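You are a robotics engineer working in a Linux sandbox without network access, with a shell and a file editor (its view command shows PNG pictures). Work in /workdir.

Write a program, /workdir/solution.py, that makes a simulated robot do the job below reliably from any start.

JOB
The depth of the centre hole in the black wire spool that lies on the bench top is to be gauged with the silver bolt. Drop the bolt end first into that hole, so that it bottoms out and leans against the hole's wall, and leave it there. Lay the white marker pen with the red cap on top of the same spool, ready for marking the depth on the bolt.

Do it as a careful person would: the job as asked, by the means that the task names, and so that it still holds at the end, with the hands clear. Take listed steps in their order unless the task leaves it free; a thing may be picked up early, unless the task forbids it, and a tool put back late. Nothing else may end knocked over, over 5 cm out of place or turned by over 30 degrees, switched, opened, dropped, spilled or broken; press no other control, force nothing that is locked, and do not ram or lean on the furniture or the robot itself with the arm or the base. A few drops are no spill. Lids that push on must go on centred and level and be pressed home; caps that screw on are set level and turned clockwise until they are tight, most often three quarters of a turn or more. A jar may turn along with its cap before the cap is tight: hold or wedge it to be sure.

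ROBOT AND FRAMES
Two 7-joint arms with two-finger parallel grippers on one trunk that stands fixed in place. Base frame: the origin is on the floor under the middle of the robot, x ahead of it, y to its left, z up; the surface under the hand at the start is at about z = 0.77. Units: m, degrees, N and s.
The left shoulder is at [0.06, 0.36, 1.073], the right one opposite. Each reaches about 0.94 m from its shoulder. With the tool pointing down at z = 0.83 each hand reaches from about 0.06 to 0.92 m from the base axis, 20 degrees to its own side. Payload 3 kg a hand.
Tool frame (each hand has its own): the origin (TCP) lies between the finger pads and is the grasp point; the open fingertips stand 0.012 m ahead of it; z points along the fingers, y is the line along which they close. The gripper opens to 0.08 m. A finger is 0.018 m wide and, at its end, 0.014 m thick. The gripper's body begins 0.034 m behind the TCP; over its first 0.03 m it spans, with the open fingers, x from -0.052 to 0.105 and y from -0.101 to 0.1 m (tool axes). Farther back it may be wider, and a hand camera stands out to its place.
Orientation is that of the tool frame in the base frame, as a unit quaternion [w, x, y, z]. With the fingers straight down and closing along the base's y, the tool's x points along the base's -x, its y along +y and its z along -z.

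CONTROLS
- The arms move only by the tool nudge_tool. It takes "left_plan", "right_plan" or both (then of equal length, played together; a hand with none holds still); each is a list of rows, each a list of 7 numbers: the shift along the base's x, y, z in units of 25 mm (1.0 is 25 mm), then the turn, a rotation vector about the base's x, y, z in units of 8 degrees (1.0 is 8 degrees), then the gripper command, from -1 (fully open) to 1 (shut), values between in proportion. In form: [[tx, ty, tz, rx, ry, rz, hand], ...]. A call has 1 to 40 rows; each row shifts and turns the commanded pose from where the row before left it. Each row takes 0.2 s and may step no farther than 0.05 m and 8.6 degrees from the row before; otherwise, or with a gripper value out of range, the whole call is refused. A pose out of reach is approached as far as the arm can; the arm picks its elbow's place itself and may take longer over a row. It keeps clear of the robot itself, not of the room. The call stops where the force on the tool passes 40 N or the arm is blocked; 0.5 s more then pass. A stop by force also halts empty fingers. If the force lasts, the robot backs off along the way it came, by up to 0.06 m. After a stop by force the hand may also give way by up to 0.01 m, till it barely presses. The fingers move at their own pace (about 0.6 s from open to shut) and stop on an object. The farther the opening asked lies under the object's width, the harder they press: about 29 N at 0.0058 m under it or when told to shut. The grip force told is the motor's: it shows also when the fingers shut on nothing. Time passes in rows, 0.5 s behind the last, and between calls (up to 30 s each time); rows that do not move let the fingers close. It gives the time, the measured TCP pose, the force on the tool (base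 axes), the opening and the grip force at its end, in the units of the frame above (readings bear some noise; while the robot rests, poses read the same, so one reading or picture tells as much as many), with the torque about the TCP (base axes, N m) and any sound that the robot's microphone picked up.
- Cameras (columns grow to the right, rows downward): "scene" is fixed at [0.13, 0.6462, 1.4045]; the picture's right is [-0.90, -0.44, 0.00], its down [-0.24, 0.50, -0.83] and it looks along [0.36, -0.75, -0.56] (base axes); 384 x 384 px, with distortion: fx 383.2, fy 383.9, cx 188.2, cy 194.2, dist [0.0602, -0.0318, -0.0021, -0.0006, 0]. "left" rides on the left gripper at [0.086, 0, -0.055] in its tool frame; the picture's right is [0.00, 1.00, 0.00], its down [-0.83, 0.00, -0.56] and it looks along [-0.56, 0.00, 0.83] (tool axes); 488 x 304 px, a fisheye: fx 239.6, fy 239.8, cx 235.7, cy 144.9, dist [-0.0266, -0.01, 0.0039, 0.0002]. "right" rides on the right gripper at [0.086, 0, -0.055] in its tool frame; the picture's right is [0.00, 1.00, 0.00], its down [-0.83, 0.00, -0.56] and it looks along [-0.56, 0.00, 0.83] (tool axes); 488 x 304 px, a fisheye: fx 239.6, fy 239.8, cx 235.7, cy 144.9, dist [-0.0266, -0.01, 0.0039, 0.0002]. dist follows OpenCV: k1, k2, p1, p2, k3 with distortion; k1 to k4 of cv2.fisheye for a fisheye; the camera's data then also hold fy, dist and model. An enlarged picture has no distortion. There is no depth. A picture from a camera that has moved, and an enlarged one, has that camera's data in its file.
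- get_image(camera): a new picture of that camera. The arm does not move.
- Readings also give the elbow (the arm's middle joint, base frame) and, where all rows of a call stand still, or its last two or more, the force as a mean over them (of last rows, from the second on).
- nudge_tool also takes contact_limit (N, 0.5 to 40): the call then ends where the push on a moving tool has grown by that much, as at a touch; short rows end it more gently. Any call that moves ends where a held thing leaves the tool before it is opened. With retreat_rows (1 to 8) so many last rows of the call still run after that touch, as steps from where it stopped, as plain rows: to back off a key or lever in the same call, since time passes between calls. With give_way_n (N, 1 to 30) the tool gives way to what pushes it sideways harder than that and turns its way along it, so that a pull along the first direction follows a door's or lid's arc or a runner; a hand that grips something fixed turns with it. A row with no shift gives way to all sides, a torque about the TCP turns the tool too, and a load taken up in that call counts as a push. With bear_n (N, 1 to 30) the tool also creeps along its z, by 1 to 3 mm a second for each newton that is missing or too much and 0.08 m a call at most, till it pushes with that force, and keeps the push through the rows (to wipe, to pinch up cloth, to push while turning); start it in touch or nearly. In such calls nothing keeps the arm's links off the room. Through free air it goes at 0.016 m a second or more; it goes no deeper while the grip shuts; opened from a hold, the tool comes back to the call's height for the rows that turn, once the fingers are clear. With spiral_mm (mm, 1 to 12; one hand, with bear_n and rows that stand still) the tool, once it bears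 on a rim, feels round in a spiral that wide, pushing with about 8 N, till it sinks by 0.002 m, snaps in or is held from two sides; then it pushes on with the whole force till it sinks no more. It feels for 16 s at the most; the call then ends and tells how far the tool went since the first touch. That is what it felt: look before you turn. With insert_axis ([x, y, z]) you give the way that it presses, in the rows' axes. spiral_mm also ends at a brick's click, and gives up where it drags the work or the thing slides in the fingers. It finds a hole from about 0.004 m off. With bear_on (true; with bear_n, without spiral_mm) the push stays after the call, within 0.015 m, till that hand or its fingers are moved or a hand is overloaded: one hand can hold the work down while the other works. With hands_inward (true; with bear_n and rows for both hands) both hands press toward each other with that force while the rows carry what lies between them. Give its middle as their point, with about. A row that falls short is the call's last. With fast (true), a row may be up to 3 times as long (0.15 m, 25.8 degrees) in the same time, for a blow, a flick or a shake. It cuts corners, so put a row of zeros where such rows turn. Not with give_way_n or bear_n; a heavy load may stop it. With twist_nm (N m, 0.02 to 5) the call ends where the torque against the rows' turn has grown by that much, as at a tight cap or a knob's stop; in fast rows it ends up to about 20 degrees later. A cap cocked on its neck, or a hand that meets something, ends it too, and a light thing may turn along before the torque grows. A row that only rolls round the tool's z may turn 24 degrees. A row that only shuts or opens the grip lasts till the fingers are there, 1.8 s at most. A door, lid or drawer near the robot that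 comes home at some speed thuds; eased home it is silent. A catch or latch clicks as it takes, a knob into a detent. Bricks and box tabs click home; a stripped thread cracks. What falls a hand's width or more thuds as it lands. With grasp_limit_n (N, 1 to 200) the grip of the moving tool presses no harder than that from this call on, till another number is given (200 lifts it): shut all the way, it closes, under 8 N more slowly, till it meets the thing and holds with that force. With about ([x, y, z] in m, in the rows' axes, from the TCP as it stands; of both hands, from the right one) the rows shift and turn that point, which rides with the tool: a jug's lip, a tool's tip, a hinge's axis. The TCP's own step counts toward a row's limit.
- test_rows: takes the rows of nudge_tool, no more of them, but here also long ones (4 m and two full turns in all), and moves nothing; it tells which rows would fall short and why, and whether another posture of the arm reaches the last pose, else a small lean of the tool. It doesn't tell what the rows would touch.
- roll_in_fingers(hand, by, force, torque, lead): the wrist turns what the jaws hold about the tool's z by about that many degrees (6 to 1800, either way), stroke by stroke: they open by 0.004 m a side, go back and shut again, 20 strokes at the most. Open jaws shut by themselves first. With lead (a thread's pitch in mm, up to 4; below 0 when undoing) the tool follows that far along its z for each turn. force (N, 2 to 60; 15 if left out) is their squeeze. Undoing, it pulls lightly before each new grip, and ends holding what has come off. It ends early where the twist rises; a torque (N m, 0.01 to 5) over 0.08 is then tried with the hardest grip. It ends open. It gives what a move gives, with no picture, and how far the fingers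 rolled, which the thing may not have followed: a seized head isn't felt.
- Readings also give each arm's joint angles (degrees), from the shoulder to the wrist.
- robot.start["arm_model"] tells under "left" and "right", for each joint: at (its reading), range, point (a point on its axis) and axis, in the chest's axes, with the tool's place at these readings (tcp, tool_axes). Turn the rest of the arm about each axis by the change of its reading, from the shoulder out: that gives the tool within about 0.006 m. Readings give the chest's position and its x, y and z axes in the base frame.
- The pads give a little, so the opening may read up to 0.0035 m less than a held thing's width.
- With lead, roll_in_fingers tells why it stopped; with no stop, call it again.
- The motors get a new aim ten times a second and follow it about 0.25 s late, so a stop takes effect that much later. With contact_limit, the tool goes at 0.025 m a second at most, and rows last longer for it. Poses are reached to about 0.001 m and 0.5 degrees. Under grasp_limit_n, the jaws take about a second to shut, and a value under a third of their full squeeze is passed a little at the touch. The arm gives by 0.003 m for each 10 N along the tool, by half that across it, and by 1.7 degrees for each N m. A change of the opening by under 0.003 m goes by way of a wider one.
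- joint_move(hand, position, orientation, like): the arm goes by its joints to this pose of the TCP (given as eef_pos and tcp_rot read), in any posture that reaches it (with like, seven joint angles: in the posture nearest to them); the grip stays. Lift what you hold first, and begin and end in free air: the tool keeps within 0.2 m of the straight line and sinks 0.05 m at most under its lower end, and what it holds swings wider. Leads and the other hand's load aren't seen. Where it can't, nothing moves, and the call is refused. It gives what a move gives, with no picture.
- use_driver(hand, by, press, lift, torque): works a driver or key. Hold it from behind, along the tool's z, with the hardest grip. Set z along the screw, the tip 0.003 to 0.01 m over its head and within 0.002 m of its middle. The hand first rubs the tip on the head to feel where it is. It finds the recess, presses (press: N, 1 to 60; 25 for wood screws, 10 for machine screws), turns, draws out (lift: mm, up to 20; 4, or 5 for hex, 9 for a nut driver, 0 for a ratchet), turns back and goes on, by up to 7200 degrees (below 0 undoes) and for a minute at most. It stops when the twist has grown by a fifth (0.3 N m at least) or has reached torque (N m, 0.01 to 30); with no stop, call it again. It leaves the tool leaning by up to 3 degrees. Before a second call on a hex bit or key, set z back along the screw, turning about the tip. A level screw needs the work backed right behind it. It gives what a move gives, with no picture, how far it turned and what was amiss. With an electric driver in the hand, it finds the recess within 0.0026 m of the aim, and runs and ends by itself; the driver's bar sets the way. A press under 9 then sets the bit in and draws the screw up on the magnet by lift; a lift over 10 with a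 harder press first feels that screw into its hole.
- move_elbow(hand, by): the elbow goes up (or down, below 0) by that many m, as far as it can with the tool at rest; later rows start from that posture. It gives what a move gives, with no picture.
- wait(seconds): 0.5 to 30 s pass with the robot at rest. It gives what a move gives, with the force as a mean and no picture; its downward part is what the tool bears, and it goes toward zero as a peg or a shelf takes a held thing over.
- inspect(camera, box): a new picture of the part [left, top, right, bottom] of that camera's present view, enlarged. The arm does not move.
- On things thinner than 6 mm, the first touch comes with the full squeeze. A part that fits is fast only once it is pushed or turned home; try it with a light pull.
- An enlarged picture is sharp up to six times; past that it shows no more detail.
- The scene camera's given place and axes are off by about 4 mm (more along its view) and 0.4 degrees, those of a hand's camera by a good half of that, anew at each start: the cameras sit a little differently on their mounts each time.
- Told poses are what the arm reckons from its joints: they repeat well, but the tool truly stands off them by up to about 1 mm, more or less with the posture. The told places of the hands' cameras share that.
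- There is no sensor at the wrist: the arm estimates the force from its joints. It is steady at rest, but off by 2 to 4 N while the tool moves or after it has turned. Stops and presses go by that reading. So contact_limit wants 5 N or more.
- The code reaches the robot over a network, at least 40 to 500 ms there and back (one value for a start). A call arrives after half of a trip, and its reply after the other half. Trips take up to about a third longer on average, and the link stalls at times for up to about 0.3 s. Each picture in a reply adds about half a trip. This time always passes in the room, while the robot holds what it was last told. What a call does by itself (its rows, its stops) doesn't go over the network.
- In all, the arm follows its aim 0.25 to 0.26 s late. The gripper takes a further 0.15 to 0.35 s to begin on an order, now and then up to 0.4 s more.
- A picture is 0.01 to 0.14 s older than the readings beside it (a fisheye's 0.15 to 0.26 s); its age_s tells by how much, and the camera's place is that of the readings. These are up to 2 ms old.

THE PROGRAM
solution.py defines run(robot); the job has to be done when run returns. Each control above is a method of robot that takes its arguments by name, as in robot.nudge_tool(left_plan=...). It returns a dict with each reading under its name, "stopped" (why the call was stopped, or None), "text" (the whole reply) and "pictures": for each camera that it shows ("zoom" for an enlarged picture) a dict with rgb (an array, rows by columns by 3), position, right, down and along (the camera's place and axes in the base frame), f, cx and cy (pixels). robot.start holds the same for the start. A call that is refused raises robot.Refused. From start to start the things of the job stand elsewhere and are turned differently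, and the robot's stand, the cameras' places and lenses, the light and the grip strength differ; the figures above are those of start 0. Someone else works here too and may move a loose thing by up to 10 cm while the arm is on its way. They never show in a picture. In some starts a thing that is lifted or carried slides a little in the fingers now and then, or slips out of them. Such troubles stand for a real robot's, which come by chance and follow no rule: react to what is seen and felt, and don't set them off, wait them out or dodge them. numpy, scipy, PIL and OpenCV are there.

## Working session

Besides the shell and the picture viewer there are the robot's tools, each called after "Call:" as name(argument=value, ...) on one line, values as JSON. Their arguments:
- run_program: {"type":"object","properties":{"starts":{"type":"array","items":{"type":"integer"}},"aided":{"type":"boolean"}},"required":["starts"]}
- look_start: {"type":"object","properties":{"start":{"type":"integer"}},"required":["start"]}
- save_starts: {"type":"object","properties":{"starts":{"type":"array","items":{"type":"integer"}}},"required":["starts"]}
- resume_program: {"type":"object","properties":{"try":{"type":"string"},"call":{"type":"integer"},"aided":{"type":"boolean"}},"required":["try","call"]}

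Start 0 reads:
clock: 0.0
left_eef_pos: [0.5742, 0.2831, 1.0669]
left_tcp_rot: [0.0, 0.0, 1.0, 0.0]
left_contact_force: [0.0, 0.0, 0.0]
left_torque: [0.0, 0.0, 0.0]
left_gripper_width: 0.08
left_grip_force: 0.1
left_joint angles: [5.5, -4.4, 2.9, 124.4, 0.3, 60.1, 8.3]
left_elbow: [0.1168, 0.3501, 1.394]
right_eef_pos: [0.521, -0.2083, 1.1291]
right_tcp_rot: [0.0, 0.0, 1.0, 0.0]
right_contact_force: [0.0, 0.0, 0.0]
right_torque: [0.0, 0.0, 0.0]
right_gripper_width: 0.08
right_grip_force: 0.0
right_joint angles: [10.3, -13.0, 7.4, 124.3, 1.7, 68.6, 16.8]
right_elbow: [0.066, -0.348, 1.399]
chest position: [-0.0, 0.0001, 1.073]
chest axes: [[1.0, -0.0002, 0.0], [0.0002, 1.0, 0.0], [0.0, 0.0, 1.0]]
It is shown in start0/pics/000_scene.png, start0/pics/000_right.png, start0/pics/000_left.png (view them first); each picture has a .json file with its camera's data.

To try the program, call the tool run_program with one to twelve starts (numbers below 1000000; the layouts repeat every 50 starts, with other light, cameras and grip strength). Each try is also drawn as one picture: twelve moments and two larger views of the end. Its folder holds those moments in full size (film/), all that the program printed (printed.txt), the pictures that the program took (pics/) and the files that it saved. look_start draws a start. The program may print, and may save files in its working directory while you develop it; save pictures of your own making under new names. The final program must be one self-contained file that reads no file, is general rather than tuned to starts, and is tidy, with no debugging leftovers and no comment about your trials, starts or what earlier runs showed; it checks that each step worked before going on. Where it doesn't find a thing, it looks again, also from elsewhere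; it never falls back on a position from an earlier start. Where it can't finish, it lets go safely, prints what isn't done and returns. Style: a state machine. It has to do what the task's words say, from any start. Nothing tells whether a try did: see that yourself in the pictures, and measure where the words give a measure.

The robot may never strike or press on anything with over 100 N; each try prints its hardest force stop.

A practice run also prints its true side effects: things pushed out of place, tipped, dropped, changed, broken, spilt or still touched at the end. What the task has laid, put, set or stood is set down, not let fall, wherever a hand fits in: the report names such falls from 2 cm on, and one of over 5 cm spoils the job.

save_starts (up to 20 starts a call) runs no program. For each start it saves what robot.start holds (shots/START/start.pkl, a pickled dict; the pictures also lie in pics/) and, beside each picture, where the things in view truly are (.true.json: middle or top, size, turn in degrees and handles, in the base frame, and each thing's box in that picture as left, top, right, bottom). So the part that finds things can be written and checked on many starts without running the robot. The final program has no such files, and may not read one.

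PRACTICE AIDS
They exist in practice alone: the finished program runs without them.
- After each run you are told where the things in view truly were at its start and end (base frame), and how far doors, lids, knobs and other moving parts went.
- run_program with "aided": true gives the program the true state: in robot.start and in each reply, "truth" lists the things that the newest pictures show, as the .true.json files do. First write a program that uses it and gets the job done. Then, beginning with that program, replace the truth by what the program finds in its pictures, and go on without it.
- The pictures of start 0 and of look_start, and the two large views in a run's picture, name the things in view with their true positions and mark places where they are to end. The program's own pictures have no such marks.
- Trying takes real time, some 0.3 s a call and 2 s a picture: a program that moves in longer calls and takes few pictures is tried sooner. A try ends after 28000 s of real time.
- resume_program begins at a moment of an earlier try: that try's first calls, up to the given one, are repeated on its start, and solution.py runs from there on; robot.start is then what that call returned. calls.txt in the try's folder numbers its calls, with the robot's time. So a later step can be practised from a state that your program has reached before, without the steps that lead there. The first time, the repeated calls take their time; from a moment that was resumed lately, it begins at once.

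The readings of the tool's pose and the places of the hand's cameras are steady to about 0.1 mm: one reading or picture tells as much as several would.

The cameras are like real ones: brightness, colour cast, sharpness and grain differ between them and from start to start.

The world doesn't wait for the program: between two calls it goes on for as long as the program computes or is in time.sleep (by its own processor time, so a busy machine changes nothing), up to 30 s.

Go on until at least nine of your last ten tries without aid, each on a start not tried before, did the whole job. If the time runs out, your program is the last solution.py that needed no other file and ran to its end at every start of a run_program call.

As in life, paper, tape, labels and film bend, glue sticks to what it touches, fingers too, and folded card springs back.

```bash
cd /workdir; ls -laR . | head -50; cat start0/pics/*.json; nproc; python -V
```

```text
.:
total 16
drwxr-xr-x  4 agent agent 4096 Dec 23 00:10 .
drwxr-xr-x 22 root  root  4096 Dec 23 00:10 ..
drwxr-xr-x  2 agent agent 4096 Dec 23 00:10 pics
drwxr-xr-x  3 agent agent 4096 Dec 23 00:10 start0

./pics:
total 8
drwxr-xr-x 2 agent agent 4096 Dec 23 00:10 .
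drwxr-xr-x 4 agent agent 4096 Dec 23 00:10 ..

./start0:
total 12
drwxr-xr-x 3 agent agent 4096 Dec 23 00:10 .
drwxr-xr-x 4 agent agent 4096 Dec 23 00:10 ..
drwxr-xr-x 2 agent agent 4096 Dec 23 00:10 pics

./start0/pics:
total 624
drwxr-xr-x 2 agent agent   4096 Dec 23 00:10 .
drwxr-xr-x 3 agent agent   4096 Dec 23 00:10 ..
-rw-r--r-- 1 agent agent    269 Jan  1  1970 000_left.json
-rw-r--r-- 1 agent agent 212005 Jan  1  1970 000_left.png
-rw-r--r-- 1 agent agent    270 Jan  1  1970 000_right.json
-rw-r--r-- 1 agent agent 187619 Jan  1  1970 000_right.png
-rw-r--r-- 1 agent agent    277 Jan  1  1970 000_scene.json
-rw-r--r-- 1 agent agent 214586 Jan  1  1970 000_scene.png
{"position": [0.4882, 0.2835, 1.1212], "right": [0.0005, 1.0, 0.0013], "down": [0.8265, -0.001, 0.5629], "along": [0.5629, 0.0008, -0.8265], "f": 239.6, "cx": 235.7, "cy": 144.9, "fy": 239.8, "dist": [-0.0266, -0.01, 0.0039, 0.0002], "model": "fisheye", "age_s": 0.209}{"position": [0.4347, -0.2082, 1.1842], "right": [-0.0004, 1.0, 0.0002], "down": [0.8262, 0.0001, 0.5633], "along": [0.5633, 0.0004, -0.8262], "f": 239.6, "cx": 235.7, "cy": 144.9, "fy": 239.8, "dist": [-0.0266, -0.01, 0.0039, 0.0002], "model": "fisheye", "age_s": 0.17}{"position": [0.13, 0.6462, 1.4045], "right": [-0.9001, -0.4356, 0.0], "down": [-0.2418, 0.4997, -0.8318], "along": [0.3623, -0.7487, -0.5551], "f": 383.2, "cx": 188.2, "cy": 194.2, "fy": 383.9, "dist": [0.0602, -0.0318, -0.0021, -0.0006, 0], "model": "radial", "age_s": 0.104}2
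Python 3.13.15
```

View /workdir/start0/pics/000_scene.png

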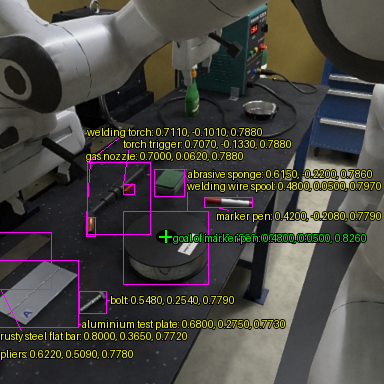

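View /workdir/start0/pics/000_right.png

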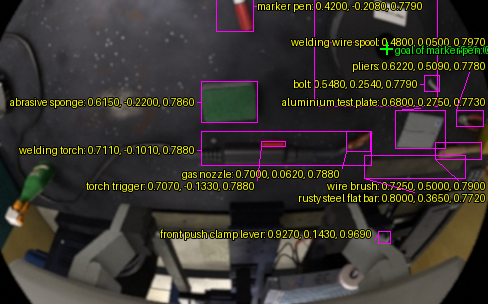

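View /workdir/start0/pics/000_left.png

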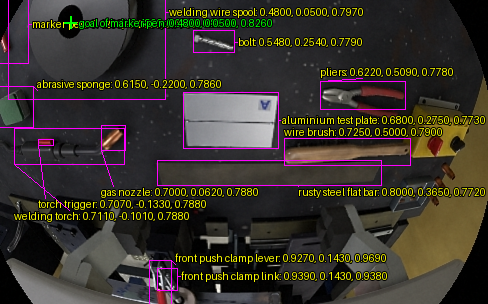

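Call:
save_starts(starts=[0,1,2,3,4,5,6,7,8,9,10,11,12,13,14,15,16,17,18,19])

```text
shots/0: start.pkl, pics/000_scene.true.json, pics/000_right.true.json, pics/000_left.true.json
shots/1: start.pkl, pics/000_scene.true.json, pics/000_right.true.json, pics/000_left.true.json
shots/2: start.pkl, pics/000_scene.true.json, pics/000_right.true.json, pics/000_left.true.json
shots/3: start.pkl, pics/000_scene.true.json, pics/000_right.true.json, pics/000_left.true.json
shots/4: start.pkl, pics/000_scene.true.json, pics/000_right.true.json, pics/000_left.true.json
shots/5: start.pkl, pics/000_scene.true.json, pics/000_right.true.json, pics/000_left.true.json
shots/6: start.pkl, pics/000_scene.true.json, pics/000_right.true.json, pics/000_left.true.json
shots/7: start.pkl, pics/000_scene.true.json, pics/000_right.true.json, pics/000_left.true.json
shots/8: start.pkl, pics/000_scene.true.json, pics/000_right.true.json, pics/000_left.true.json
shots/9: start.pkl, pics/000_scene.true.json, pics/000_right.true.json, pics/000_left.true.json
shots/10: start.pkl, pics/000_scene.true.json, pics/000_right.true.json, pics/000_left.true.json
shots/11: start.pkl, pics/000_scene.true.json, pics/000_right.true.json, pics/000_left.true.json
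shots/12: start.pkl, pics/000_scene.true.json, pics/000_right.true.json, pics/000_left.true.json
shots/13: start.pkl, pics/000_scene.true.json, pics/000_right.true.json, pics/000_left.true.json
shots/14: start.pkl, pics/000_scene.true.json, pics/000_right.true.json, pics/000_left.true.json
shots/15: start.pkl, pics/000_scene.true.json, pics/000_right.true.json, pics/000_left.true.json
shots/16: start.pkl, pics/000_scene.true.json, pics/000_right.true.json, pics/000_left.true.json
shots/17: start.pkl, pics/000_scene.true.json, pics/000_right.true.json, pics/000_left.true.json
shots/18: start.pkl, pics/000_scene.true.json, pics/000_right.true.json, pics/000_left.true.json
shots/19: start.pkl, pics/000_scene.true.json, pics/000_right.true.json, pics/000_left.true.json
```

```bash
cd /workdir; ls -R shots/0; cat shots/0/pics/000_scene.true.json; echo; python -c "
import pickle
s=pickle.load(open('shots/0/start.pkl','rb'))
for k,v in s.items():
    if k=='pictures':
        for c,p in v.items(): print(c,{a:(b if a!='rgb' else b.shape) for a,b in p.items()})
    else: print(k,v)
"
```

```text
shots/0:
pics
start.pkl

shots/0/pics:
000_left.json
000_left.png
000_left.true.json
000_right.json
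000_right.png
000_right.true.json
000_scene.json
000_scene.png
000_scene.true.json
{"time_s": 0.0, "things": [{"name": "bolt", "centre": [0.548, 0.254, 0.779], "size": [0.058, 0.02, 0.017], "yaw": 70.0, "tilt": 0, "foot_top_z": [0.77, 0.787], "box": [79, 291, 106, 313]}, {"name": "welding wire spool", "centre": [0.48, 0.05, 0.797], "size": [0.2, 0.2, 0.055], "yaw": -90.0, "tilt": 0, "foot_top_z": [0.77, 0.825], "box": [123, 211, 208, 284]}, {"name": "marker pen", "centre": [0.42, -0.208, 0.779], "size": [0.135, 0.02, 0.018], "yaw": 17.0, "tilt": 0, "foot_top_z": [0.77, 0.788], "box": [204, 197, 252, 207]}, {"name": "aluminium test plate", "centre": [0.68, 0.275, 0.773], "size": [0.15, 0.1, 0.006], "yaw": -92.0, "tilt": 0, "foot_top_z": [0.77, 0.776], "box": [-9, 260, 78, 327]}, {"name": "abrasive sponge", "centre": [0.615, -0.22, 0.786], "corners": [[0.649, -0.262, 0.773], [0.641, -0.173, 0.773], [0.581, -0.178, 0.787], [0.589, -0.267, 0.799]], "top_z": 0.802, "box": [154, 169, 184, 196]}, {"name": "wire brush", "centre": [0.725, 0.5, 0.79], "size": [0.266, 0.03, 0.04], "yaw": -86.0, "tilt": 0, "foot_top_z": [0.77, 0.81], "handles": [[0.72, 0.576, 0.803]]}, {"name": "pliers", "centre": [0.622, 0.509, 0.778], "size": [0.173, 0.04, 0.016], "yaw": -94.0, "tilt": 1, "foot_top_z": [0.768, 0.787], "handles": [[0.633, 0.549, 0.777]], "box": [-10, 352, -2, 361]}, {"name": "gas nozzle", "centre": [0.7, 0.062, 0.788], "size": [0.022, 0.022, 0.054], "yaw": -145.0, "tilt": 90, "foot_top_z": [0.777, 0.799], "box": [86, 217, 95, 236]}, {"name": "rusty steel flat bar", "centre": [0.8, 0.365, 0.772], "size": [0.47, 0.059, 0.004], "yaw": -90.0, "tilt": 0, "foot_top_z": [0.77, 0.774], "box": [-9, 232, 51, 289]}, {"name": "front push clamp lever", "centre": [0.927, 0.143, 0.969], "handles":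 [[0.976, 0.143, 1.007]], "moves": "turns", "axis": [0.0, -1.0, 0.0], "pivot": [0.876, 0.143, 0.938], "now": -0.0, "shut_open": [0.0, 72.0]}, {"name": "torch trigger", "centre": [0.707, -0.133, 0.788], "handles": [[0.702, -0.133, 0.788]], "moves": "slides", "axis": [1.0, 0.0, 0.0], "now": -0.0, "shut_open": [0.0, 0.005], "box": [123, 184, 134, 194]}, {"name": "welding torch", "centre": [0.711, -0.101, 0.788], "size": [0.192, 0.036, 0.329], "yaw": -145.0, "tilt": 90, "foot_top_z": [0.77, 0.806], "box": [87, 162, 150, 234]}, {"name": "front push clamp link", "centre": [0.939, 0.143, 0.938], "moves": "turns", "axis": [0.0, 1.0, 0.0], "pivot": [0.969, 0.143, 0.938], "now": -0.0, "shut_open": [0.0, 36.0]}]}
stopped None
text clock: 0.0
left_eef_pos: [0.5742, 0.2831, 1.0669]
left_tcp_rot: [0.0, 0.0, 1.0, 0.0]
left_contact_force: [0.0, 0.0, 0.0]
left_torque: [0.0, 0.0, 0.0]
left_gripper_width: 0.08
left_grip_force: 0.1
left_joint angles: [5.5, -4.4, 2.9, 124.4, 0.3, 60.1, 8.3]
left_elbow: [0.1168, 0.3501, 1.394]
right_eef_pos: [0.521, -0.2083, 1.1291]
right_tcp_rot: [0.0, 0.0, 1.0, 0.0]
right_contact_force: [0.0, 0.0, 0.0]
right_torque: [0.0, 0.0, 0.0]
right_gripper_width: 0.08
right_grip_force: 0.0
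right_joint angles: [10.3, -13.0, 7.4, 124.3, 1.7, 68.6, 16.8]
right_elbow: [0.066, -0.348, 1.399]
chest position: [-0.0, 0.0001, 1.073]
chest axes: [[1.0, -0.0002, 0.0], [0.0002, 1.0, 0.0], [0.0, 0.0, 1.0]]
clock 0.0
left_eef_pos [0.5742, 0.2831, 1.0669]
left_tcp_rot [0.0, 0.0, 1.0, 0.0]
left_contact_force [0.0, 0.0, 0.0]
left_torque [0.0, 0.0, 0.0]
left_gripper_width 0.08
left_grip_force 0.1
left_joint angles [5.5, -4.4, 2.9, 124.4, 0.3, 60.1, 8.3]
left_elbow [0.1168, 0.3501, 1.394]
right_eef_pos [0.521, -0.2083, 1.1291]
right_tcp_rot [0.0, 0.0, 1.0, 0.0]
right_contact_force [0.0, 0.0, 0.0]
right_torque [0.0, 0.0, 0.0]
right_gripper_width 0.08
right_grip_force 0.0
right_joint angles [10.3, -13.0, 7.4, 124.3, 1.7, 68.6, 16.8]
right_elbow [0.066, -0.348, 1.399]
chest position [-0.0, 0.0001, 1.073]
chest axes [[1.0, -0.0002, 0.0], [0.0002, 1.0, 0.0], [0.0, 0.0, 1.0]]
scene {'position': array([0.13  , 0.6462, 1.4045]), 'right': array([-0.9001, -0.4356,  0.    ]), 'down': array([-0.2418,  0.4997, -0.8318]), 'along': array([ 0.3623, -0.7487, -0.5551]), 'f': 383.2, 'cx': 188.2, 'cy': 194.2, 'fy': 383.9, 'dist': array([ 0.0602, -0.0318, -0.0021, -0.0006,  0.    ]), 'model': 'radial', 'age_s': 0.104, 'rgb': (384, 384, 3)}
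right {'position': array([ 0.4347, -0.2082,  1.1842]), 'right': array([-4.e-04,  1.e+00,  2.e-04]), 'down': array([8.262e-01, 1.000e-04, 5.633e-01]), 'along': array([ 5.633e-01,  4.000e-04, -8.262e-01]), 'f': 239.6, 'cx': 235.7, 'cy': 144.9, 'fy': 239.8, 'dist': array([-0.0266, -0.01  ,  0.0039,  0.0002]), 'model': 'fisheye', 'age_s': 0.17, 'rgb': (304, 488, 3)}
left {'position': array([0.4882, 0.2835, 1.1212]), 'right': array([5.0e-04, 1.0e+00, 1.3e-03]), 'down': array([ 0.8265, -0.001 ,  0.5629]), 'along': array([ 5.629e-01,  8.000e-04, -8.265e-01]), 'f': 239.6, 'cx': 235.7, 'cy': 144.9, 'fy': 239.8, 'dist': array([-0.0266, -0.01  ,  0.0039,  0.0002]), 'model': 'fisheye', 'age_s': 0.209, 'rgb': (304, 488, 3)}
arm_model {'left': {'at': [5.53, -4.41, 2.9, 124.37, 0.27, 60.05, 8.31], 'range': [[-164.0, 164.0], [-99.0, 99.0], [-164.0, 164.0], [6.0, 174.0], [-164.0, 164.0], [-33.0, 179.0], [-209.0, 119.0]], 'point': [[0.06, 0.36, 0.0], [0.06, 0.36, 0.0], [0.0358, 0.3623, 0.3151], [0.1172, 0.3503, 0.3214], [0.4871, 0.296, 0.2011], [0.4871, 0.296, 0.2011], [0.5741, 0.2833, 0.0941]], 'axis': [[0.0, 0.0, -1.0], [0.0964, 0.9953, 0.0], [0.0766, -0.0074, -0.997], [0.1465, 0.9892, 0.0039], [-0.8573, 0.125, 0.4994], [0.1442, 0.9896, -0.0001], [0.0002, 0.0001, 1.0]], 'slides': [False, False, False, False, False, False, False], 'tcp': [0.5741, 0.2833, -0.0059], 'tool_axes': [[-1.0, -0.0003, 0.0002], [-0.0003, 1.0, -0.0001], [-0.0002, -0.0001, -1.0]]}, 'right': {'at': [10.26, -13.02, 7.41, 124.29, 1.74, 68.64, 16.79], 'range': [[-164.0, 164.0], [-99.0, 99.0], [-164.0, 164.0], [6.0, 174.0], [-164.0, 164.0], [-33.0, 179.0], [-209.0, 119.0]], 'point': [[0.06, -0.36, 0.0], [0.06, -0.36, 0.0], [-0.0101, -0.3727, 0.3079], [0.0665, -0.348, 0.3263], [0.4368, -0.2333, 0.2632], [0.4368, -0.2333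, 0.2632], [0.521, -0.2079, 0.1562]], 'axis': [[0.0, 0.0, 1.0], [-0.1781, 0.984, 0.0], [-0.2217, -0.0401, 0.9743], [-0.3002, 0.9534, -0.0291], [0.8914, 0.2696, -0.3642], [-0.2897, 0.9571, -0.0007], [0.0002, -0.0007, -1.0]], 'slides': [False, False, False, False, False, False, False], 'tcp': [0.5211, -0.208, 0.0562], 'tool_axes': [[-1.0, -0.001, -0.0002], [-0.001, 1.0, -0.0007], [0.0002, -0.0007, -1.0]]}}
```

Call:
save_starts(starts=[20,21,22,23,24,25,26,27,28,29,30,31,32,33,34,35,36,37,38,39])

```text
shots/20: start.pkl, pics/000_scene.true.json, pics/000_right.true.json, pics/000_left.true.json
shots/21: start.pkl, pics/000_scene.true.json, pics/000_right.true.json, pics/000_left.true.json
shots/22: start.pkl, pics/000_scene.true.json, pics/000_right.true.json, pics/000_left.true.json
shots/23: start.pkl, pics/000_scene.true.json, pics/000_right.true.json, pics/000_left.true.json
shots/24: start.pkl, pics/000_scene.true.json, pics/000_right.true.json, pics/000_left.true.json
shots/25: start.pkl, pics/000_scene.true.json, pics/000_right.true.json, pics/000_left.true.json
shots/26: start.pkl, pics/000_scene.true.json, pics/000_right.true.json, pics/000_left.true.json
shots/27: start.pkl, pics/000_scene.true.json, pics/000_right.true.json, pics/000_left.true.json
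shots/28: start.pkl, pics/000_scene.true.json, pics/000_right.true.json, pics/000_left.true.json
shots/29: start.pkl, pics/000_scene.true.json, pics/000_right.true.json, pics/000_left.true.json
shots/30: start.pkl, pics/000_scene.true.json, pics/000_right.true.json, pics/000_left.true.json
shots/31: start.pkl, pics/000_scene.true.json, pics/000_right.true.json, pics/000_left.true.json
shots/32: start.pkl, pics/000_scene.true.json, pics/000_right.true.json, pics/000_left.true.json
shots/33: start.pkl, pics/000_scene.true.json, pics/000_right.true.json, pics/000_left.true.json
shots/34: start.pkl, pics/000_scene.true.json, pics/000_right.true.json, pics/000_left.true.json
shots/35: start.pkl, pics/000_scene.true.json, pics/000_right.true.json, pics/000_left.true.json
shots/36: start.pkl, pics/000_scene.true.json, pics/000_right.true.json, pics/000_left.true.json
shots/37: start.pkl, pics/000_scene.true.json, pics/000_right.true.json, pics/000_left.true.json
shots/38: start.pkl, pics/000_scene.true.json, pics/000_right.true.json, pics/000_left.true.json
shots/39: start.pkl, pics/000_scene.true.json, pics/000_right.true.json, pics/000_left.true.json
```

Call:
save_starts(starts=[40,41,42,43,44,45,46,47,48,49])

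```text
shots/40: start.pkl, pics/000_scene.true.json, pics/000_right.true.json, pics/000_left.true.json
shots/41: start.pkl, pics/000_scene.true.json, pics/000_right.true.json, pics/000_left.true.json
shots/42: start.pkl, pics/000_scene.true.json, pics/000_right.true.json, pics/000_left.true.json
shots/43: start.pkl, pics/000_scene.true.json, pics/000_right.true.json, pics/000_left.true.json
shots/44: start.pkl, pics/000_scene.true.json, pics/000_right.true.json, pics/000_left.true.json
shots/45: start.pkl, pics/000_scene.true.json, pics/000_right.true.json, pics/000_left.true.json
shots/46: start.pkl, pics/000_scene.true.json, pics/000_right.true.json, pics/000_left.true.json
shots/47: start.pkl, pics/000_scene.true.json, pics/000_right.true.json, pics/000_left.true.json
shots/48: start.pkl, pics/000_scene.true.json, pics/000_right.true.json, pics/000_left.true.json
shots/49: start.pkl, pics/000_scene.true.json, pics/000_right.true.json, pics/000_left.true.json
```

```bash
cd /workdir; cat > survey.py <<'E'
import json,pickle,numpy as np
names=set()
for s in range(50):
    T={}
    for c in ['scene','left','right']:
        for t in json.load(open(f'shots/{s}/pics/000_{c}.true.json'))['things']:
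            T.setdefault(t['name'],t); 
            if 'box' in t: T[t['name']].setdefault('seen',[]).append(c[0])
    names|=set(T)
    st=pickle.load(open(f'shots/{s}/start.pkl','rb'))
    o=f'{s:2d} '
    for n in ['bolt','welding wire spool','marker pen']:
        t=T.get(n)
        o+= f"{n[:4]} {t['centre']} {t['size']} y{t['yaw']} t{t['tilt']} {''.join(t.get('seen',[]))} | " if t else f'{n} NONE | '
    print(o)
print(names)
for s in range(0,50,3):
    st=pickle.load(open(f'shots/{s}/start.pkl','rb'))
    p=st['pictures']
    print(s,st['left_eef_pos'],st['right_eef_pos'],st['chest position'],p['scene']['position'],p['scene']['along'],p['scene']['f'],p['left']['f'],p['left']['rgb'].shape,p['left']['model'])
E
python survey.py
```

```text
 0 bolt [0.548, 0.254, 0.779] [0.058, 0.02, 0.017] y70.0 t0 slr | weld [0.48, 0.05, 0.797] [0.2, 0.2, 0.055] y-90.0 t0 slr | mark [0.42, -0.208, 0.779] [0.135, 0.02, 0.018] y17.0 t0 slr | 
 1 bolt [0.51, 0.447, 0.779] [0.058, 0.02, 0.017] y109.0 t0 slr | weld [0.48, 0.05, 0.797] [0.2, 0.2, 0.055] y-90.0 t0 slr | mark [0.409, -0.105, 0.779] [0.135, 0.02, 0.018] y5.0 t0 slr | 
 2 bolt [0.495, 0.348, 0.779] [0.058, 0.02, 0.017] y92.0 t0 slr | weld [0.53, 0.05, 0.797] [0.2, 0.2, 0.055] y-90.0 t0 slr | mark [0.529, -0.137, 0.779] [0.135, 0.02, 0.018] y63.0 t0 slr | 
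 3 bolt [0.393, 0.323, 0.779] [0.058, 0.02, 0.017] y-83.0 t0 sl | weld [0.53, 0.0, 0.797] [0.2, 0.2, 0.055] y-90.0 t0 slr | mark [0.505, -0.258, 0.779] [0.135, 0.02, 0.018] y4.0 t0 slr | 
 4 bolt [0.605, 0.355, 0.779] [0.058, 0.02, 0.017] y92.0 t0 slr | weld [0.503, 0.106, 0.797] [0.2, 0.2, 0.055] y88.0 t0 slr | mark [0.503, -0.185, 0.779] [0.135, 0.02, 0.018] y41.0 t0 slr | 
 5 bolt [0.529, 0.151, 0.779] [0.058, 0.02, 0.017] y122.0 t0 slr | weld [0.52, -0.123, 0.797] [0.2, 0.2, 0.055] y3.0 t0 slr | mark [0.474, -0.332, 0.779] [0.135, 0.02, 0.018] y22.0 t0 slr | 
 6 bolt [0.585, 0.097, 0.779] [0.058, 0.02, 0.017] y-67.0 t0 slr | weld [0.404, -0.011, 0.797] [0.2, 0.2, 0.055] y102.0 t0 slr | mark [0.393, -0.207, 0.779] [0.135, 0.02, 0.018] y10.0 t0 slr | 
 7 bolt [0.58, 0.248, 0.779] [0.058, 0.02, 0.017] y122.0 t0 slr | weld [0.41, 0.032, 0.797] [0.2, 0.2, 0.055] y86.0 t0 slr | mark [0.428, -0.269, 0.779] [0.135, 0.02, 0.018] y-26.0 t0 slr | 
 8 bolt [0.477, 0.295, 0.779] [0.058, 0.02, 0.017] y-90.0 t0 slr | weld [0.53, 0.0, 0.797] [0.2, 0.2, 0.055] y-90.0 t0 slr | mark [0.509, -0.19, 0.779] [0.135, 0.02, 0.018] y-143.0 t0 slr | 
 9 bolt [0.589, 0.243, 0.779] [0.058, 0.02, 0.017] y0.0 t0 slr | weld [0.45, 0.045, 0.797] [0.2, 0.2, 0.055] y-2.0 t0 slr | mark [0.521, -0.206, 0.779] [0.135, 0.02, 0.018] y126.0 t0 slr | 
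10 bolt [0.472, 0.368, 0.779] [0.058, 0.02, 0.017] y27.0 t0 sl | weld [0.504, 0.034, 0.797] [0.2, 0.2, 0.055] y-86.0 t0 slr | mark [0.472, -0.232, 0.779] [0.135, 0.02, 0.018] y173.0 t0 slr | 
11 bolt [0.453, 0.286, 0.779] [0.058, 0.02, 0.017] y-93.0 t0 slr | weld [0.417, -0.001, 0.797] [0.2, 0.2, 0.055] y-3.0 t0 slr | mark [0.416, -0.258, 0.779] [0.135, 0.02, 0.018] y159.0 t0 slr | 
12 bolt [0.443, 0.234, 0.779] [0.058, 0.02, 0.017] y-145.0 t0 slr | weld [0.53, 0.05, 0.797] [0.2, 0.2, 0.055] y-90.0 t0 slr | mark [0.401, -0.174, 0.779] [0.135, 0.02, 0.018] y67.0 t0 slr | 
13 bolt [0.453, 0.265, 0.779] [0.058, 0.02, 0.017] y-60.0 t0 slr | weld [0.458, 0.09, 0.797] [0.2, 0.2, 0.055] y0.0 t0 slr | mark [0.493, -0.112, 0.779] [0.135, 0.02, 0.018] y-171.0 t0 slr | 
14 bolt [0.523, 0.202, 0.779] [0.058, 0.02, 0.017] y17.0 t0 slr | weld [0.48, -0.05, 0.797] [0.2, 0.2, 0.055] y-90.0 t0 slr | mark [0.435, -0.34, 0.779] [0.135, 0.02, 0.018] y-8.0 t0 slr | 
15 bolt [0.625, 0.233, 0.779] [0.058, 0.02, 0.017] y139.0 t0 slr | weld [0.58, 0.05, 0.797] [0.2, 0.2, 0.055] y-90.0 t0 slr | mark [0.587, -0.19, 0.779] [0.135, 0.02, 0.018] y98.0 t0 slr | 
16 bolt [0.508, 0.115, 0.779] [0.058, 0.02, 0.017] y142.0 t0 slr | weld [0.509, -0.128, 0.797] [0.2, 0.2, 0.055] y87.0 t0 slr | mark [0.521, -0.33, 0.779] [0.135, 0.02, 0.018] y-160.0 t0 slr | 
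17 bolt [0.47, 0.413, 0.779] [0.058, 0.02, 0.017] y-55.0 t0 slr | weld [0.489, 0.169, 0.797] [0.2, 0.2, 0.055] y9.0 t0 slr | mark [0.425, -0.082, 0.779] [0.135, 0.02, 0.018] y-39.0 t0 slr | 
18 bolt [0.549, 0.157, 0.779] [0.058, 0.02, 0.017] y18.0 t0 slr | weld [0.48, -0.05, 0.797] [0.2, 0.2, 0.055] y-90.0 t0 slr | mark [0.363, -0.303, 0.779] [0.135, 0.02, 0.018] y-76.0 t0 slr | 
19 bolt [0.486, 0.299, 0.779] [0.058, 0.02, 0.017] y151.0 t0 slr | weld [0.48, 0.05, 0.797] [0.2, 0.2, 0.055] y-90.0 t0 slr | mark [0.416, -0.252, 0.779] [0.135, 0.02, 0.018] y174.0 t0 slr | 
20 bolt [0.576, 0.261, 0.779] [0.058, 0.02, 0.017] y-77.0 t0 slr | weld [0.404, -0.015, 0.797] [0.2, 0.2, 0.055] y-9.0 t0 slr | mark [0.426, -0.326, 0.779] [0.135, 0.02, 0.018] y18.0 t0 slr | 
21 bolt [0.738, 0.062, 0.779] [0.058, 0.02, 0.017] y144.0 t0 slr | weld [0.487, 0.153, 0.797] [0.2, 0.2, 0.055] y-13.0 t0 slr | mark [0.415, -0.301, 0.779] [0.135, 0.02, 0.018] y99.0 t0 slr | 
22 bolt [0.519, 0.286, 0.779] [0.058, 0.02, 0.017] y131.0 t0 slr | weld [0.58, -0.05, 0.797] [0.2, 0.2, 0.055] y-90.0 t0 slr | mark [0.553, -0.235, 0.779] [0.135, 0.02, 0.018] y-78.0 t0 slr | 
23 bolt [0.518, 0.352, 0.779] [0.058, 0.02, 0.017] y161.0 t0 slr | weld [0.58, 0.0, 0.797] [0.2, 0.2, 0.055] y-90.0 t0 slr | mark [0.593, -0.241, 0.779] [0.135, 0.02, 0.018] y92.0 t0 slr | 
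24 bolt [0.461, 0.27, 0.779] [0.058, 0.02, 0.017] y-70.0 t0 slr | weld [0.458, 0.103, 0.797] [0.2, 0.2, 0.055] y80.0 t0 slr | mark [0.416, -0.21, 0.779] [0.135, 0.02, 0.018] y-70.0 t0 slr | 
25 bolt [0.627, 0.245, 0.779] [0.058, 0.02, 0.017] y-112.0 t0 slr | weld [0.445, -0.066, 0.797] [0.2, 0.2, 0.055] y179.0 t0 slr | mark [0.398, -0.28, 0.779] [0.135, 0.02, 0.018] y-91.0 t0 slr | 
26 bolt [0.58, 0.159, 0.779] [0.058, 0.02, 0.017] y-87.0 t0 slr | weld [0.462, -0.044, 0.797] [0.2, 0.2, 0.055] y9.0 t0 slr | mark [0.441, -0.268, 0.779] [0.135, 0.02, 0.018] y20.0 t0 slr | 
27 bolt [0.507, 0.215, 0.779] [0.058, 0.02, 0.017] y155.0 t0 slr | weld [0.48, 0.0, 0.797] [0.2, 0.2, 0.055] y-90.0 t0 slr | mark [0.369, -0.232, 0.779] [0.135, 0.02, 0.018] y-109.0 t0 slr | 
28 bolt [0.467, 0.081, 0.779] [0.058, 0.02, 0.017] y7.0 t0 slr | weld [0.53, -0.05, 0.797] [0.2, 0.2, 0.055] y-90.0 t0 slr | mark [0.492, -0.307, 0.779] [0.135, 0.02, 0.018] y-168.0 t0 slr | 
29 bolt [0.739, 0.158, 0.779] [0.058, 0.02, 0.017] y-40.0 t0 slr | weld [0.58, 0.05, 0.797] [0.2, 0.2, 0.055] y-90.0 t0 slr | mark [0.553, -0.175, 0.779] [0.135, 0.02, 0.018] y-44.0 t0 slr | 
30 bolt [0.508, 0.369, 0.779] [0.058, 0.02, 0.017] y-96.0 t0 slr | weld [0.53, -0.05, 0.797] [0.2, 0.2, 0.055] y-90.0 t0 slr | mark [0.449, -0.299, 0.779] [0.135, 0.02, 0.018] y45.0 t0 slr | 
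31 bolt [0.695, 0.087, 0.779] [0.058, 0.02, 0.017] y-115.0 t0 slr | weld [0.53, 0.0, 0.797] [0.2, 0.2, 0.055] y-90.0 t0 slr | mark [0.444, -0.222, 0.779] [0.135, 0.02, 0.018] y132.0 t0 slr | 
32 bolt [0.513, 0.352, 0.779] [0.058, 0.02, 0.017] y-88.0 t0 slr | weld [0.462, 0.109, 0.797] [0.2, 0.2, 0.055] y173.0 t0 slr | mark [0.524, -0.239, 0.779] [0.135, 0.02, 0.018] y-72.0 t0 slr | 
33 bolt [0.427, 0.328, 0.779] [0.058, 0.02, 0.017] y14.0 t0 slr | weld [0.47, -0.001, 0.797] [0.2, 0.2, 0.055] y90.0 t0 slr | mark [0.472, -0.242, 0.779] [0.135, 0.02, 0.018] y-140.0 t0 slr | 
34 bolt [0.391, 0.283, 0.779] [0.058, 0.02, 0.017] y150.0 t0 sl | weld [0.45, 0.007, 0.797] [0.2, 0.2, 0.055] y83.0 t0 slr | mark [0.487, -0.225, 0.779] [0.135, 0.02, 0.018] y69.0 t0 slr | 
35 bolt [0.64, 0.261, 0.779] [0.058, 0.02, 0.017] y-122.0 t0 slr | weld [0.53, -0.05, 0.797] [0.2, 0.2, 0.055] y-90.0 t0 slr | mark [0.481, -0.263, 0.779] [0.135, 0.02, 0.018] y-125.0 t0 slr | 
36 bolt [0.659, 0.22, 0.779] [0.058, 0.02, 0.017] y-82.0 t0 slr | weld [0.58, 0.0, 0.797] [0.2, 0.2, 0.055] y-90.0 t0 slr | mark [0.546, -0.244, 0.779] [0.135, 0.02, 0.018] y-91.0 t0 slr | 
37 bolt [0.536, 0.257, 0.779] [0.058, 0.02, 0.017] y-74.0 t0 slr | weld [0.409, 0.024, 0.797] [0.2, 0.2, 0.055] y177.0 t0 slr | mark [0.368, -0.198, 0.779] [0.135, 0.02, 0.018] y70.0 t0 slr | 
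38 bolt [0.628, 0.254, 0.779] [0.058, 0.02, 0.017] y-45.0 t0 slr | weld [0.507, -0.02, 0.797] [0.2, 0.2, 0.055] y-96.0 t0 slr | mark [0.525, -0.242, 0.779] [0.135, 0.02, 0.018] y-102.0 t0 slr | 
39 bolt [0.414, 0.281, 0.779] [0.058, 0.02, 0.017] y88.0 t0 slr | weld [0.409, 0.006, 0.797] [0.2, 0.2, 0.055] y99.0 t0 slr | mark [0.476, -0.193, 0.779] [0.135, 0.02, 0.018] y-126.0 t0 slr | 
40 bolt [0.499, 0.234, 0.779] [0.058, 0.02, 0.017] y139.0 t0 slr | weld [0.467, 0.05, 0.797] [0.2, 0.2, 0.055] y95.0 t0 slr | mark [0.494, -0.182, 0.779] [0.135, 0.02, 0.018] y164.0 t0 slr | 
41 bolt [0.486, 0.229, 0.779] [0.058, 0.02, 0.017] y94.0 t0 slr | weld [0.53, 0.0, 0.797] [0.2, 0.2, 0.055] y-90.0 t0 slr | mark [0.474, -0.295, 0.779] [0.135, 0.02, 0.018] y164.0 t0 slr | 
42 bolt [0.596, 0.372, 0.779] [0.058, 0.02, 0.017] y-139.0 t0 slr | weld [0.53, 0.0, 0.797] [0.2, 0.2, 0.055] y-90.0 t0 slr | mark [0.501, -0.252, 0.779] [0.135, 0.02, 0.018] y110.0 t0 slr | 
43 bolt [0.554, 0.124, 0.779] [0.058, 0.02, 0.017] y-4.0 t0 sl | weld [0.53, 0.0, 0.797] [0.2, 0.2, 0.055] y-90.0 t0 slr | mark [0.419, -0.186, 0.779] [0.135, 0.02, 0.018] y-161.0 t0 slr | 
44 bolt [0.569, 0.117, 0.779] [0.058, 0.02, 0.017] y-99.0 t0 slr | weld [0.53, -0.05, 0.797] [0.2, 0.2, 0.055] y-90.0 t0 slr | mark [0.49, -0.355, 0.779] [0.135, 0.02, 0.018] y-6.0 t0 slr | 
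45 bolt [0.494, 0.179, 0.779] [0.058, 0.02, 0.017] y-112.0 t0 slr | weld [0.522, 0.015, 0.797] [0.2, 0.2, 0.055] y180.0 t0 slr | mark [0.493, -0.228, 0.779] [0.135, 0.02, 0.018] y129.0 t0 slr | 
46 bolt [0.561, 0.313, 0.779] [0.058, 0.02, 0.017] y3.0 t0 slr | weld [0.457, 0.146, 0.797] [0.2, 0.2, 0.055] y102.0 t0 slr | mark [0.467, -0.144, 0.779] [0.135, 0.02, 0.018] y-123.0 t0 slr | 
47 bolt [0.439, 0.268, 0.779] [0.058, 0.02, 0.017] y-130.0 t0 slr | weld [0.405, 0.017, 0.797] [0.2, 0.2, 0.055] y4.0 t0 slr | mark [0.408, -0.164, 0.779] [0.135, 0.02, 0.018] y-8.0 t0 slr | 
48 bolt [0.403, 0.172, 0.779] [0.058, 0.02, 0.017] y57.0 t0 slr | weld [0.53, 0.0, 0.797] [0.2, 0.2, 0.055] y-90.0 t0 slr | mark [0.425, -0.292, 0.779] [0.135, 0.02, 0.018] y178.0 t0 slr | 
49 bolt [0.372, 0.386, 0.779] [0.058, 0.02, 0.017] y-58.0 t0 sl | weld [0.416, -0.05, 0.797] [0.2, 0.2, 0.055] y-94.0 t0 slr | mark [0.375, -0.245, 0.779] [0.135, 0.02, 0.018] y173.0 t0 slr | 
{'abrasive sponge', 'welding wire spool', 'rusty steel flat bar', 'front push clamp lever', 'aluminium test plate', 'pliers', 'front push clamp link', 'arc switch', 'wire brush', 'torch trigger', 'marker pen', 'gas nozzle', 'bolt', 'welding torch'}
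0 [0.5742, 0.2831, 1.0669] [0.521, -0.2083, 1.1291] [-0.0, 0.0001, 1.073] [0.13   0.6462 1.4045] [ 0.3623 -0.7487 -0.5551] 383.2 239.6 (304, 488, 3) fisheye
3 [0.5074, 0.2609, 1.0449] [0.6154, -0.1799, 1.0666] [0.0, 0.0001, 1.073] [0.9602 0.1584 1.5901] [-0.6349 -0.1668 -0.7543] 419.8 239.6 (304, 488, 3) fisheye
6 [0.5499, 0.1615, 1.0744] [0.5938, -0.3662, 1.0458] [-0.0001, -0.0001, 1.0729] [ 1.1739 -0.2912  1.7735] [-0.6722  0.2466 -0.6981] 518.2 239.6 (304, 488, 3) fisheye
9 [0.5366, 0.272, 1.1314] [0.657, -0.1972, 1.1453] [0.0, 0.0001, 1.0731] [0.1431 0.6299 1.3765] [ 0.3878 -0.7656 -0.5132] 422.5 239.6 (304, 488, 3) fisheye
12 [0.561, 0.2614, 1.0849] [0.6515, -0.1914, 1.0914] [0.0002, 0.0, 1.073] [0.1538 0.6565 1.3549] [ 0.3187 -0.7771 -0.5427] 384.4 239.6 (304, 488, 3) fisheye
15 [0.5141, 0.2132, 1.1147] [0.5114, -0.136, 1.051] [-0.0001, 0.0, 1.0731] [ 0.9534 -0.3172  1.5203] [-0.5399  0.3862 -0.7479] 417.7 239.6 (304, 488, 3) fisheye
18 [0.5819, 0.1649, 1.0484] [0.5476, -0.3332, 1.0497] [0.0, -0.0001, 1.0729] [0.3172 0.6217 1.3727] [ 0.1072 -0.8186 -0.5643] 432.6 239.6 (304, 488, 3) fisheye
21 [0.5117, 0.2708, 1.0454] [0.5135, -0.1763, 1.0434] [0.0, -0.0, 1.0731] [ 1.124  -0.2982  1.436 ] [-0.7474  0.2896 -0.598 ] 413.4 239.6 (304, 488, 3) fisheye
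24 [0.5084, 0.3066, 1.1245] [0.6393, -0.1069, 1.069] [0.0001, -0.0, 1.073] [0.8409 0.2605 1.5984] [-0.5793 -0.2469 -0.7768] 517.4 239.6 (304, 488, 3) fisheye
27 [0.6449, 0.2653, 1.0917] [0.5244, -0.2354, 1.1069] [-0.0002, -0.0001, 1.0732] [ 0.1196 -0.6221  1.5098] [ 0.3227  0.6626 -0.6759] 473.6 239.6 (304, 488, 3) fisheye
30 [0.5371, 0.2187, 1.1289] [0.5686, -0.2284, 1.1166] [0.0001, 0.0, 1.0731] [0.9016 0.4169 1.5784] [-0.5505 -0.3846 -0.741 ] 342.7 239.6 (304, 488, 3) fisheye
33 [0.4888, 0.2299, 1.1162] [0.538, -0.2572, 1.0849] [0.0001, 0.0002, 1.0729] [0.1536 0.7016 1.4304] [ 0.2596 -0.7463 -0.6129] 432.0 239.6 (304, 488, 3) fisheye
36 [0.6107, 0.2076, 1.0673] [0.5334, -0.2114, 1.1174] [0.0002, 0.0002, 1.0731] [ 0.8762 -0.3312  1.6213] [-0.3778  0.4006 -0.8347] 470.9 239.6 (304, 488, 3) fisheye
39 [0.5428, 0.2629, 1.1218] [0.5123, -0.1822, 1.0614] [-0.0001, 0.0001, 1.0732] [0.2893 0.6645 1.4889] [ 0.1178 -0.7152 -0.6889] 443.6 239.6 (304, 488, 3) fisheye
42 [0.5562, 0.2477, 1.0571] [0.4839, -0.1775, 1.0524] [0.0001, -0.0, 1.0729] [ 0.9379 -0.3727  1.5494] [-0.5283  0.423  -0.7362] 336.5 239.6 (304, 488, 3) fisheye
45 [0.5313, 0.236, 1.128] [0.5988, -0.2903, 1.1261] [0.0003, -0.0, 1.0731] [ 0.335  -0.7103  1.3702] [ 0.1678  0.8218 -0.5444] 440.1 239.6 (304, 488, 3) fisheye
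48 [0.5082, 0.1658, 1.144] [0.5811, -0.2634, 1.1059] [-0.0, -0.0001, 1.073] [0.373  0.5888 1.435 ] [-0.0526 -0.7585 -0.6496] 446.6 239.6 (304, 488, 3) fisheye
```

```bash
cd /workdir; cat > mont.py <<'E'
import sys
from PIL import Image
def mont(files,out,cols,scale=1):
    ims=[Image.open(f).convert('RGB') for f in files]
    w=max(i.width for i in ims);h=max(i.height for i in ims)
    rows=(len(ims)+cols-1)//cols
    M=Image.new('RGB',(w*cols,h*rows))
    for k,i in enumerate(ims): M.paste(i,(k%cols*w,k//cols*h))
    if scale!=1: M=M.resize((int(M.width*scale),int(M.height*scale)),Image.LANCZOS)
    M.save(out)
if __name__=='__main__':
    mont(sys.argv[4:],sys.argv[1],int(sys.argv[2]),float(sys.argv[3]))
E
python mont.py m1.png 4 1 shots/{0..11}/pics/000_scene.png; python mont.py m2.png 3 1 shots/{0..11}/pics/000_left.png
```

```text
(no output)
```

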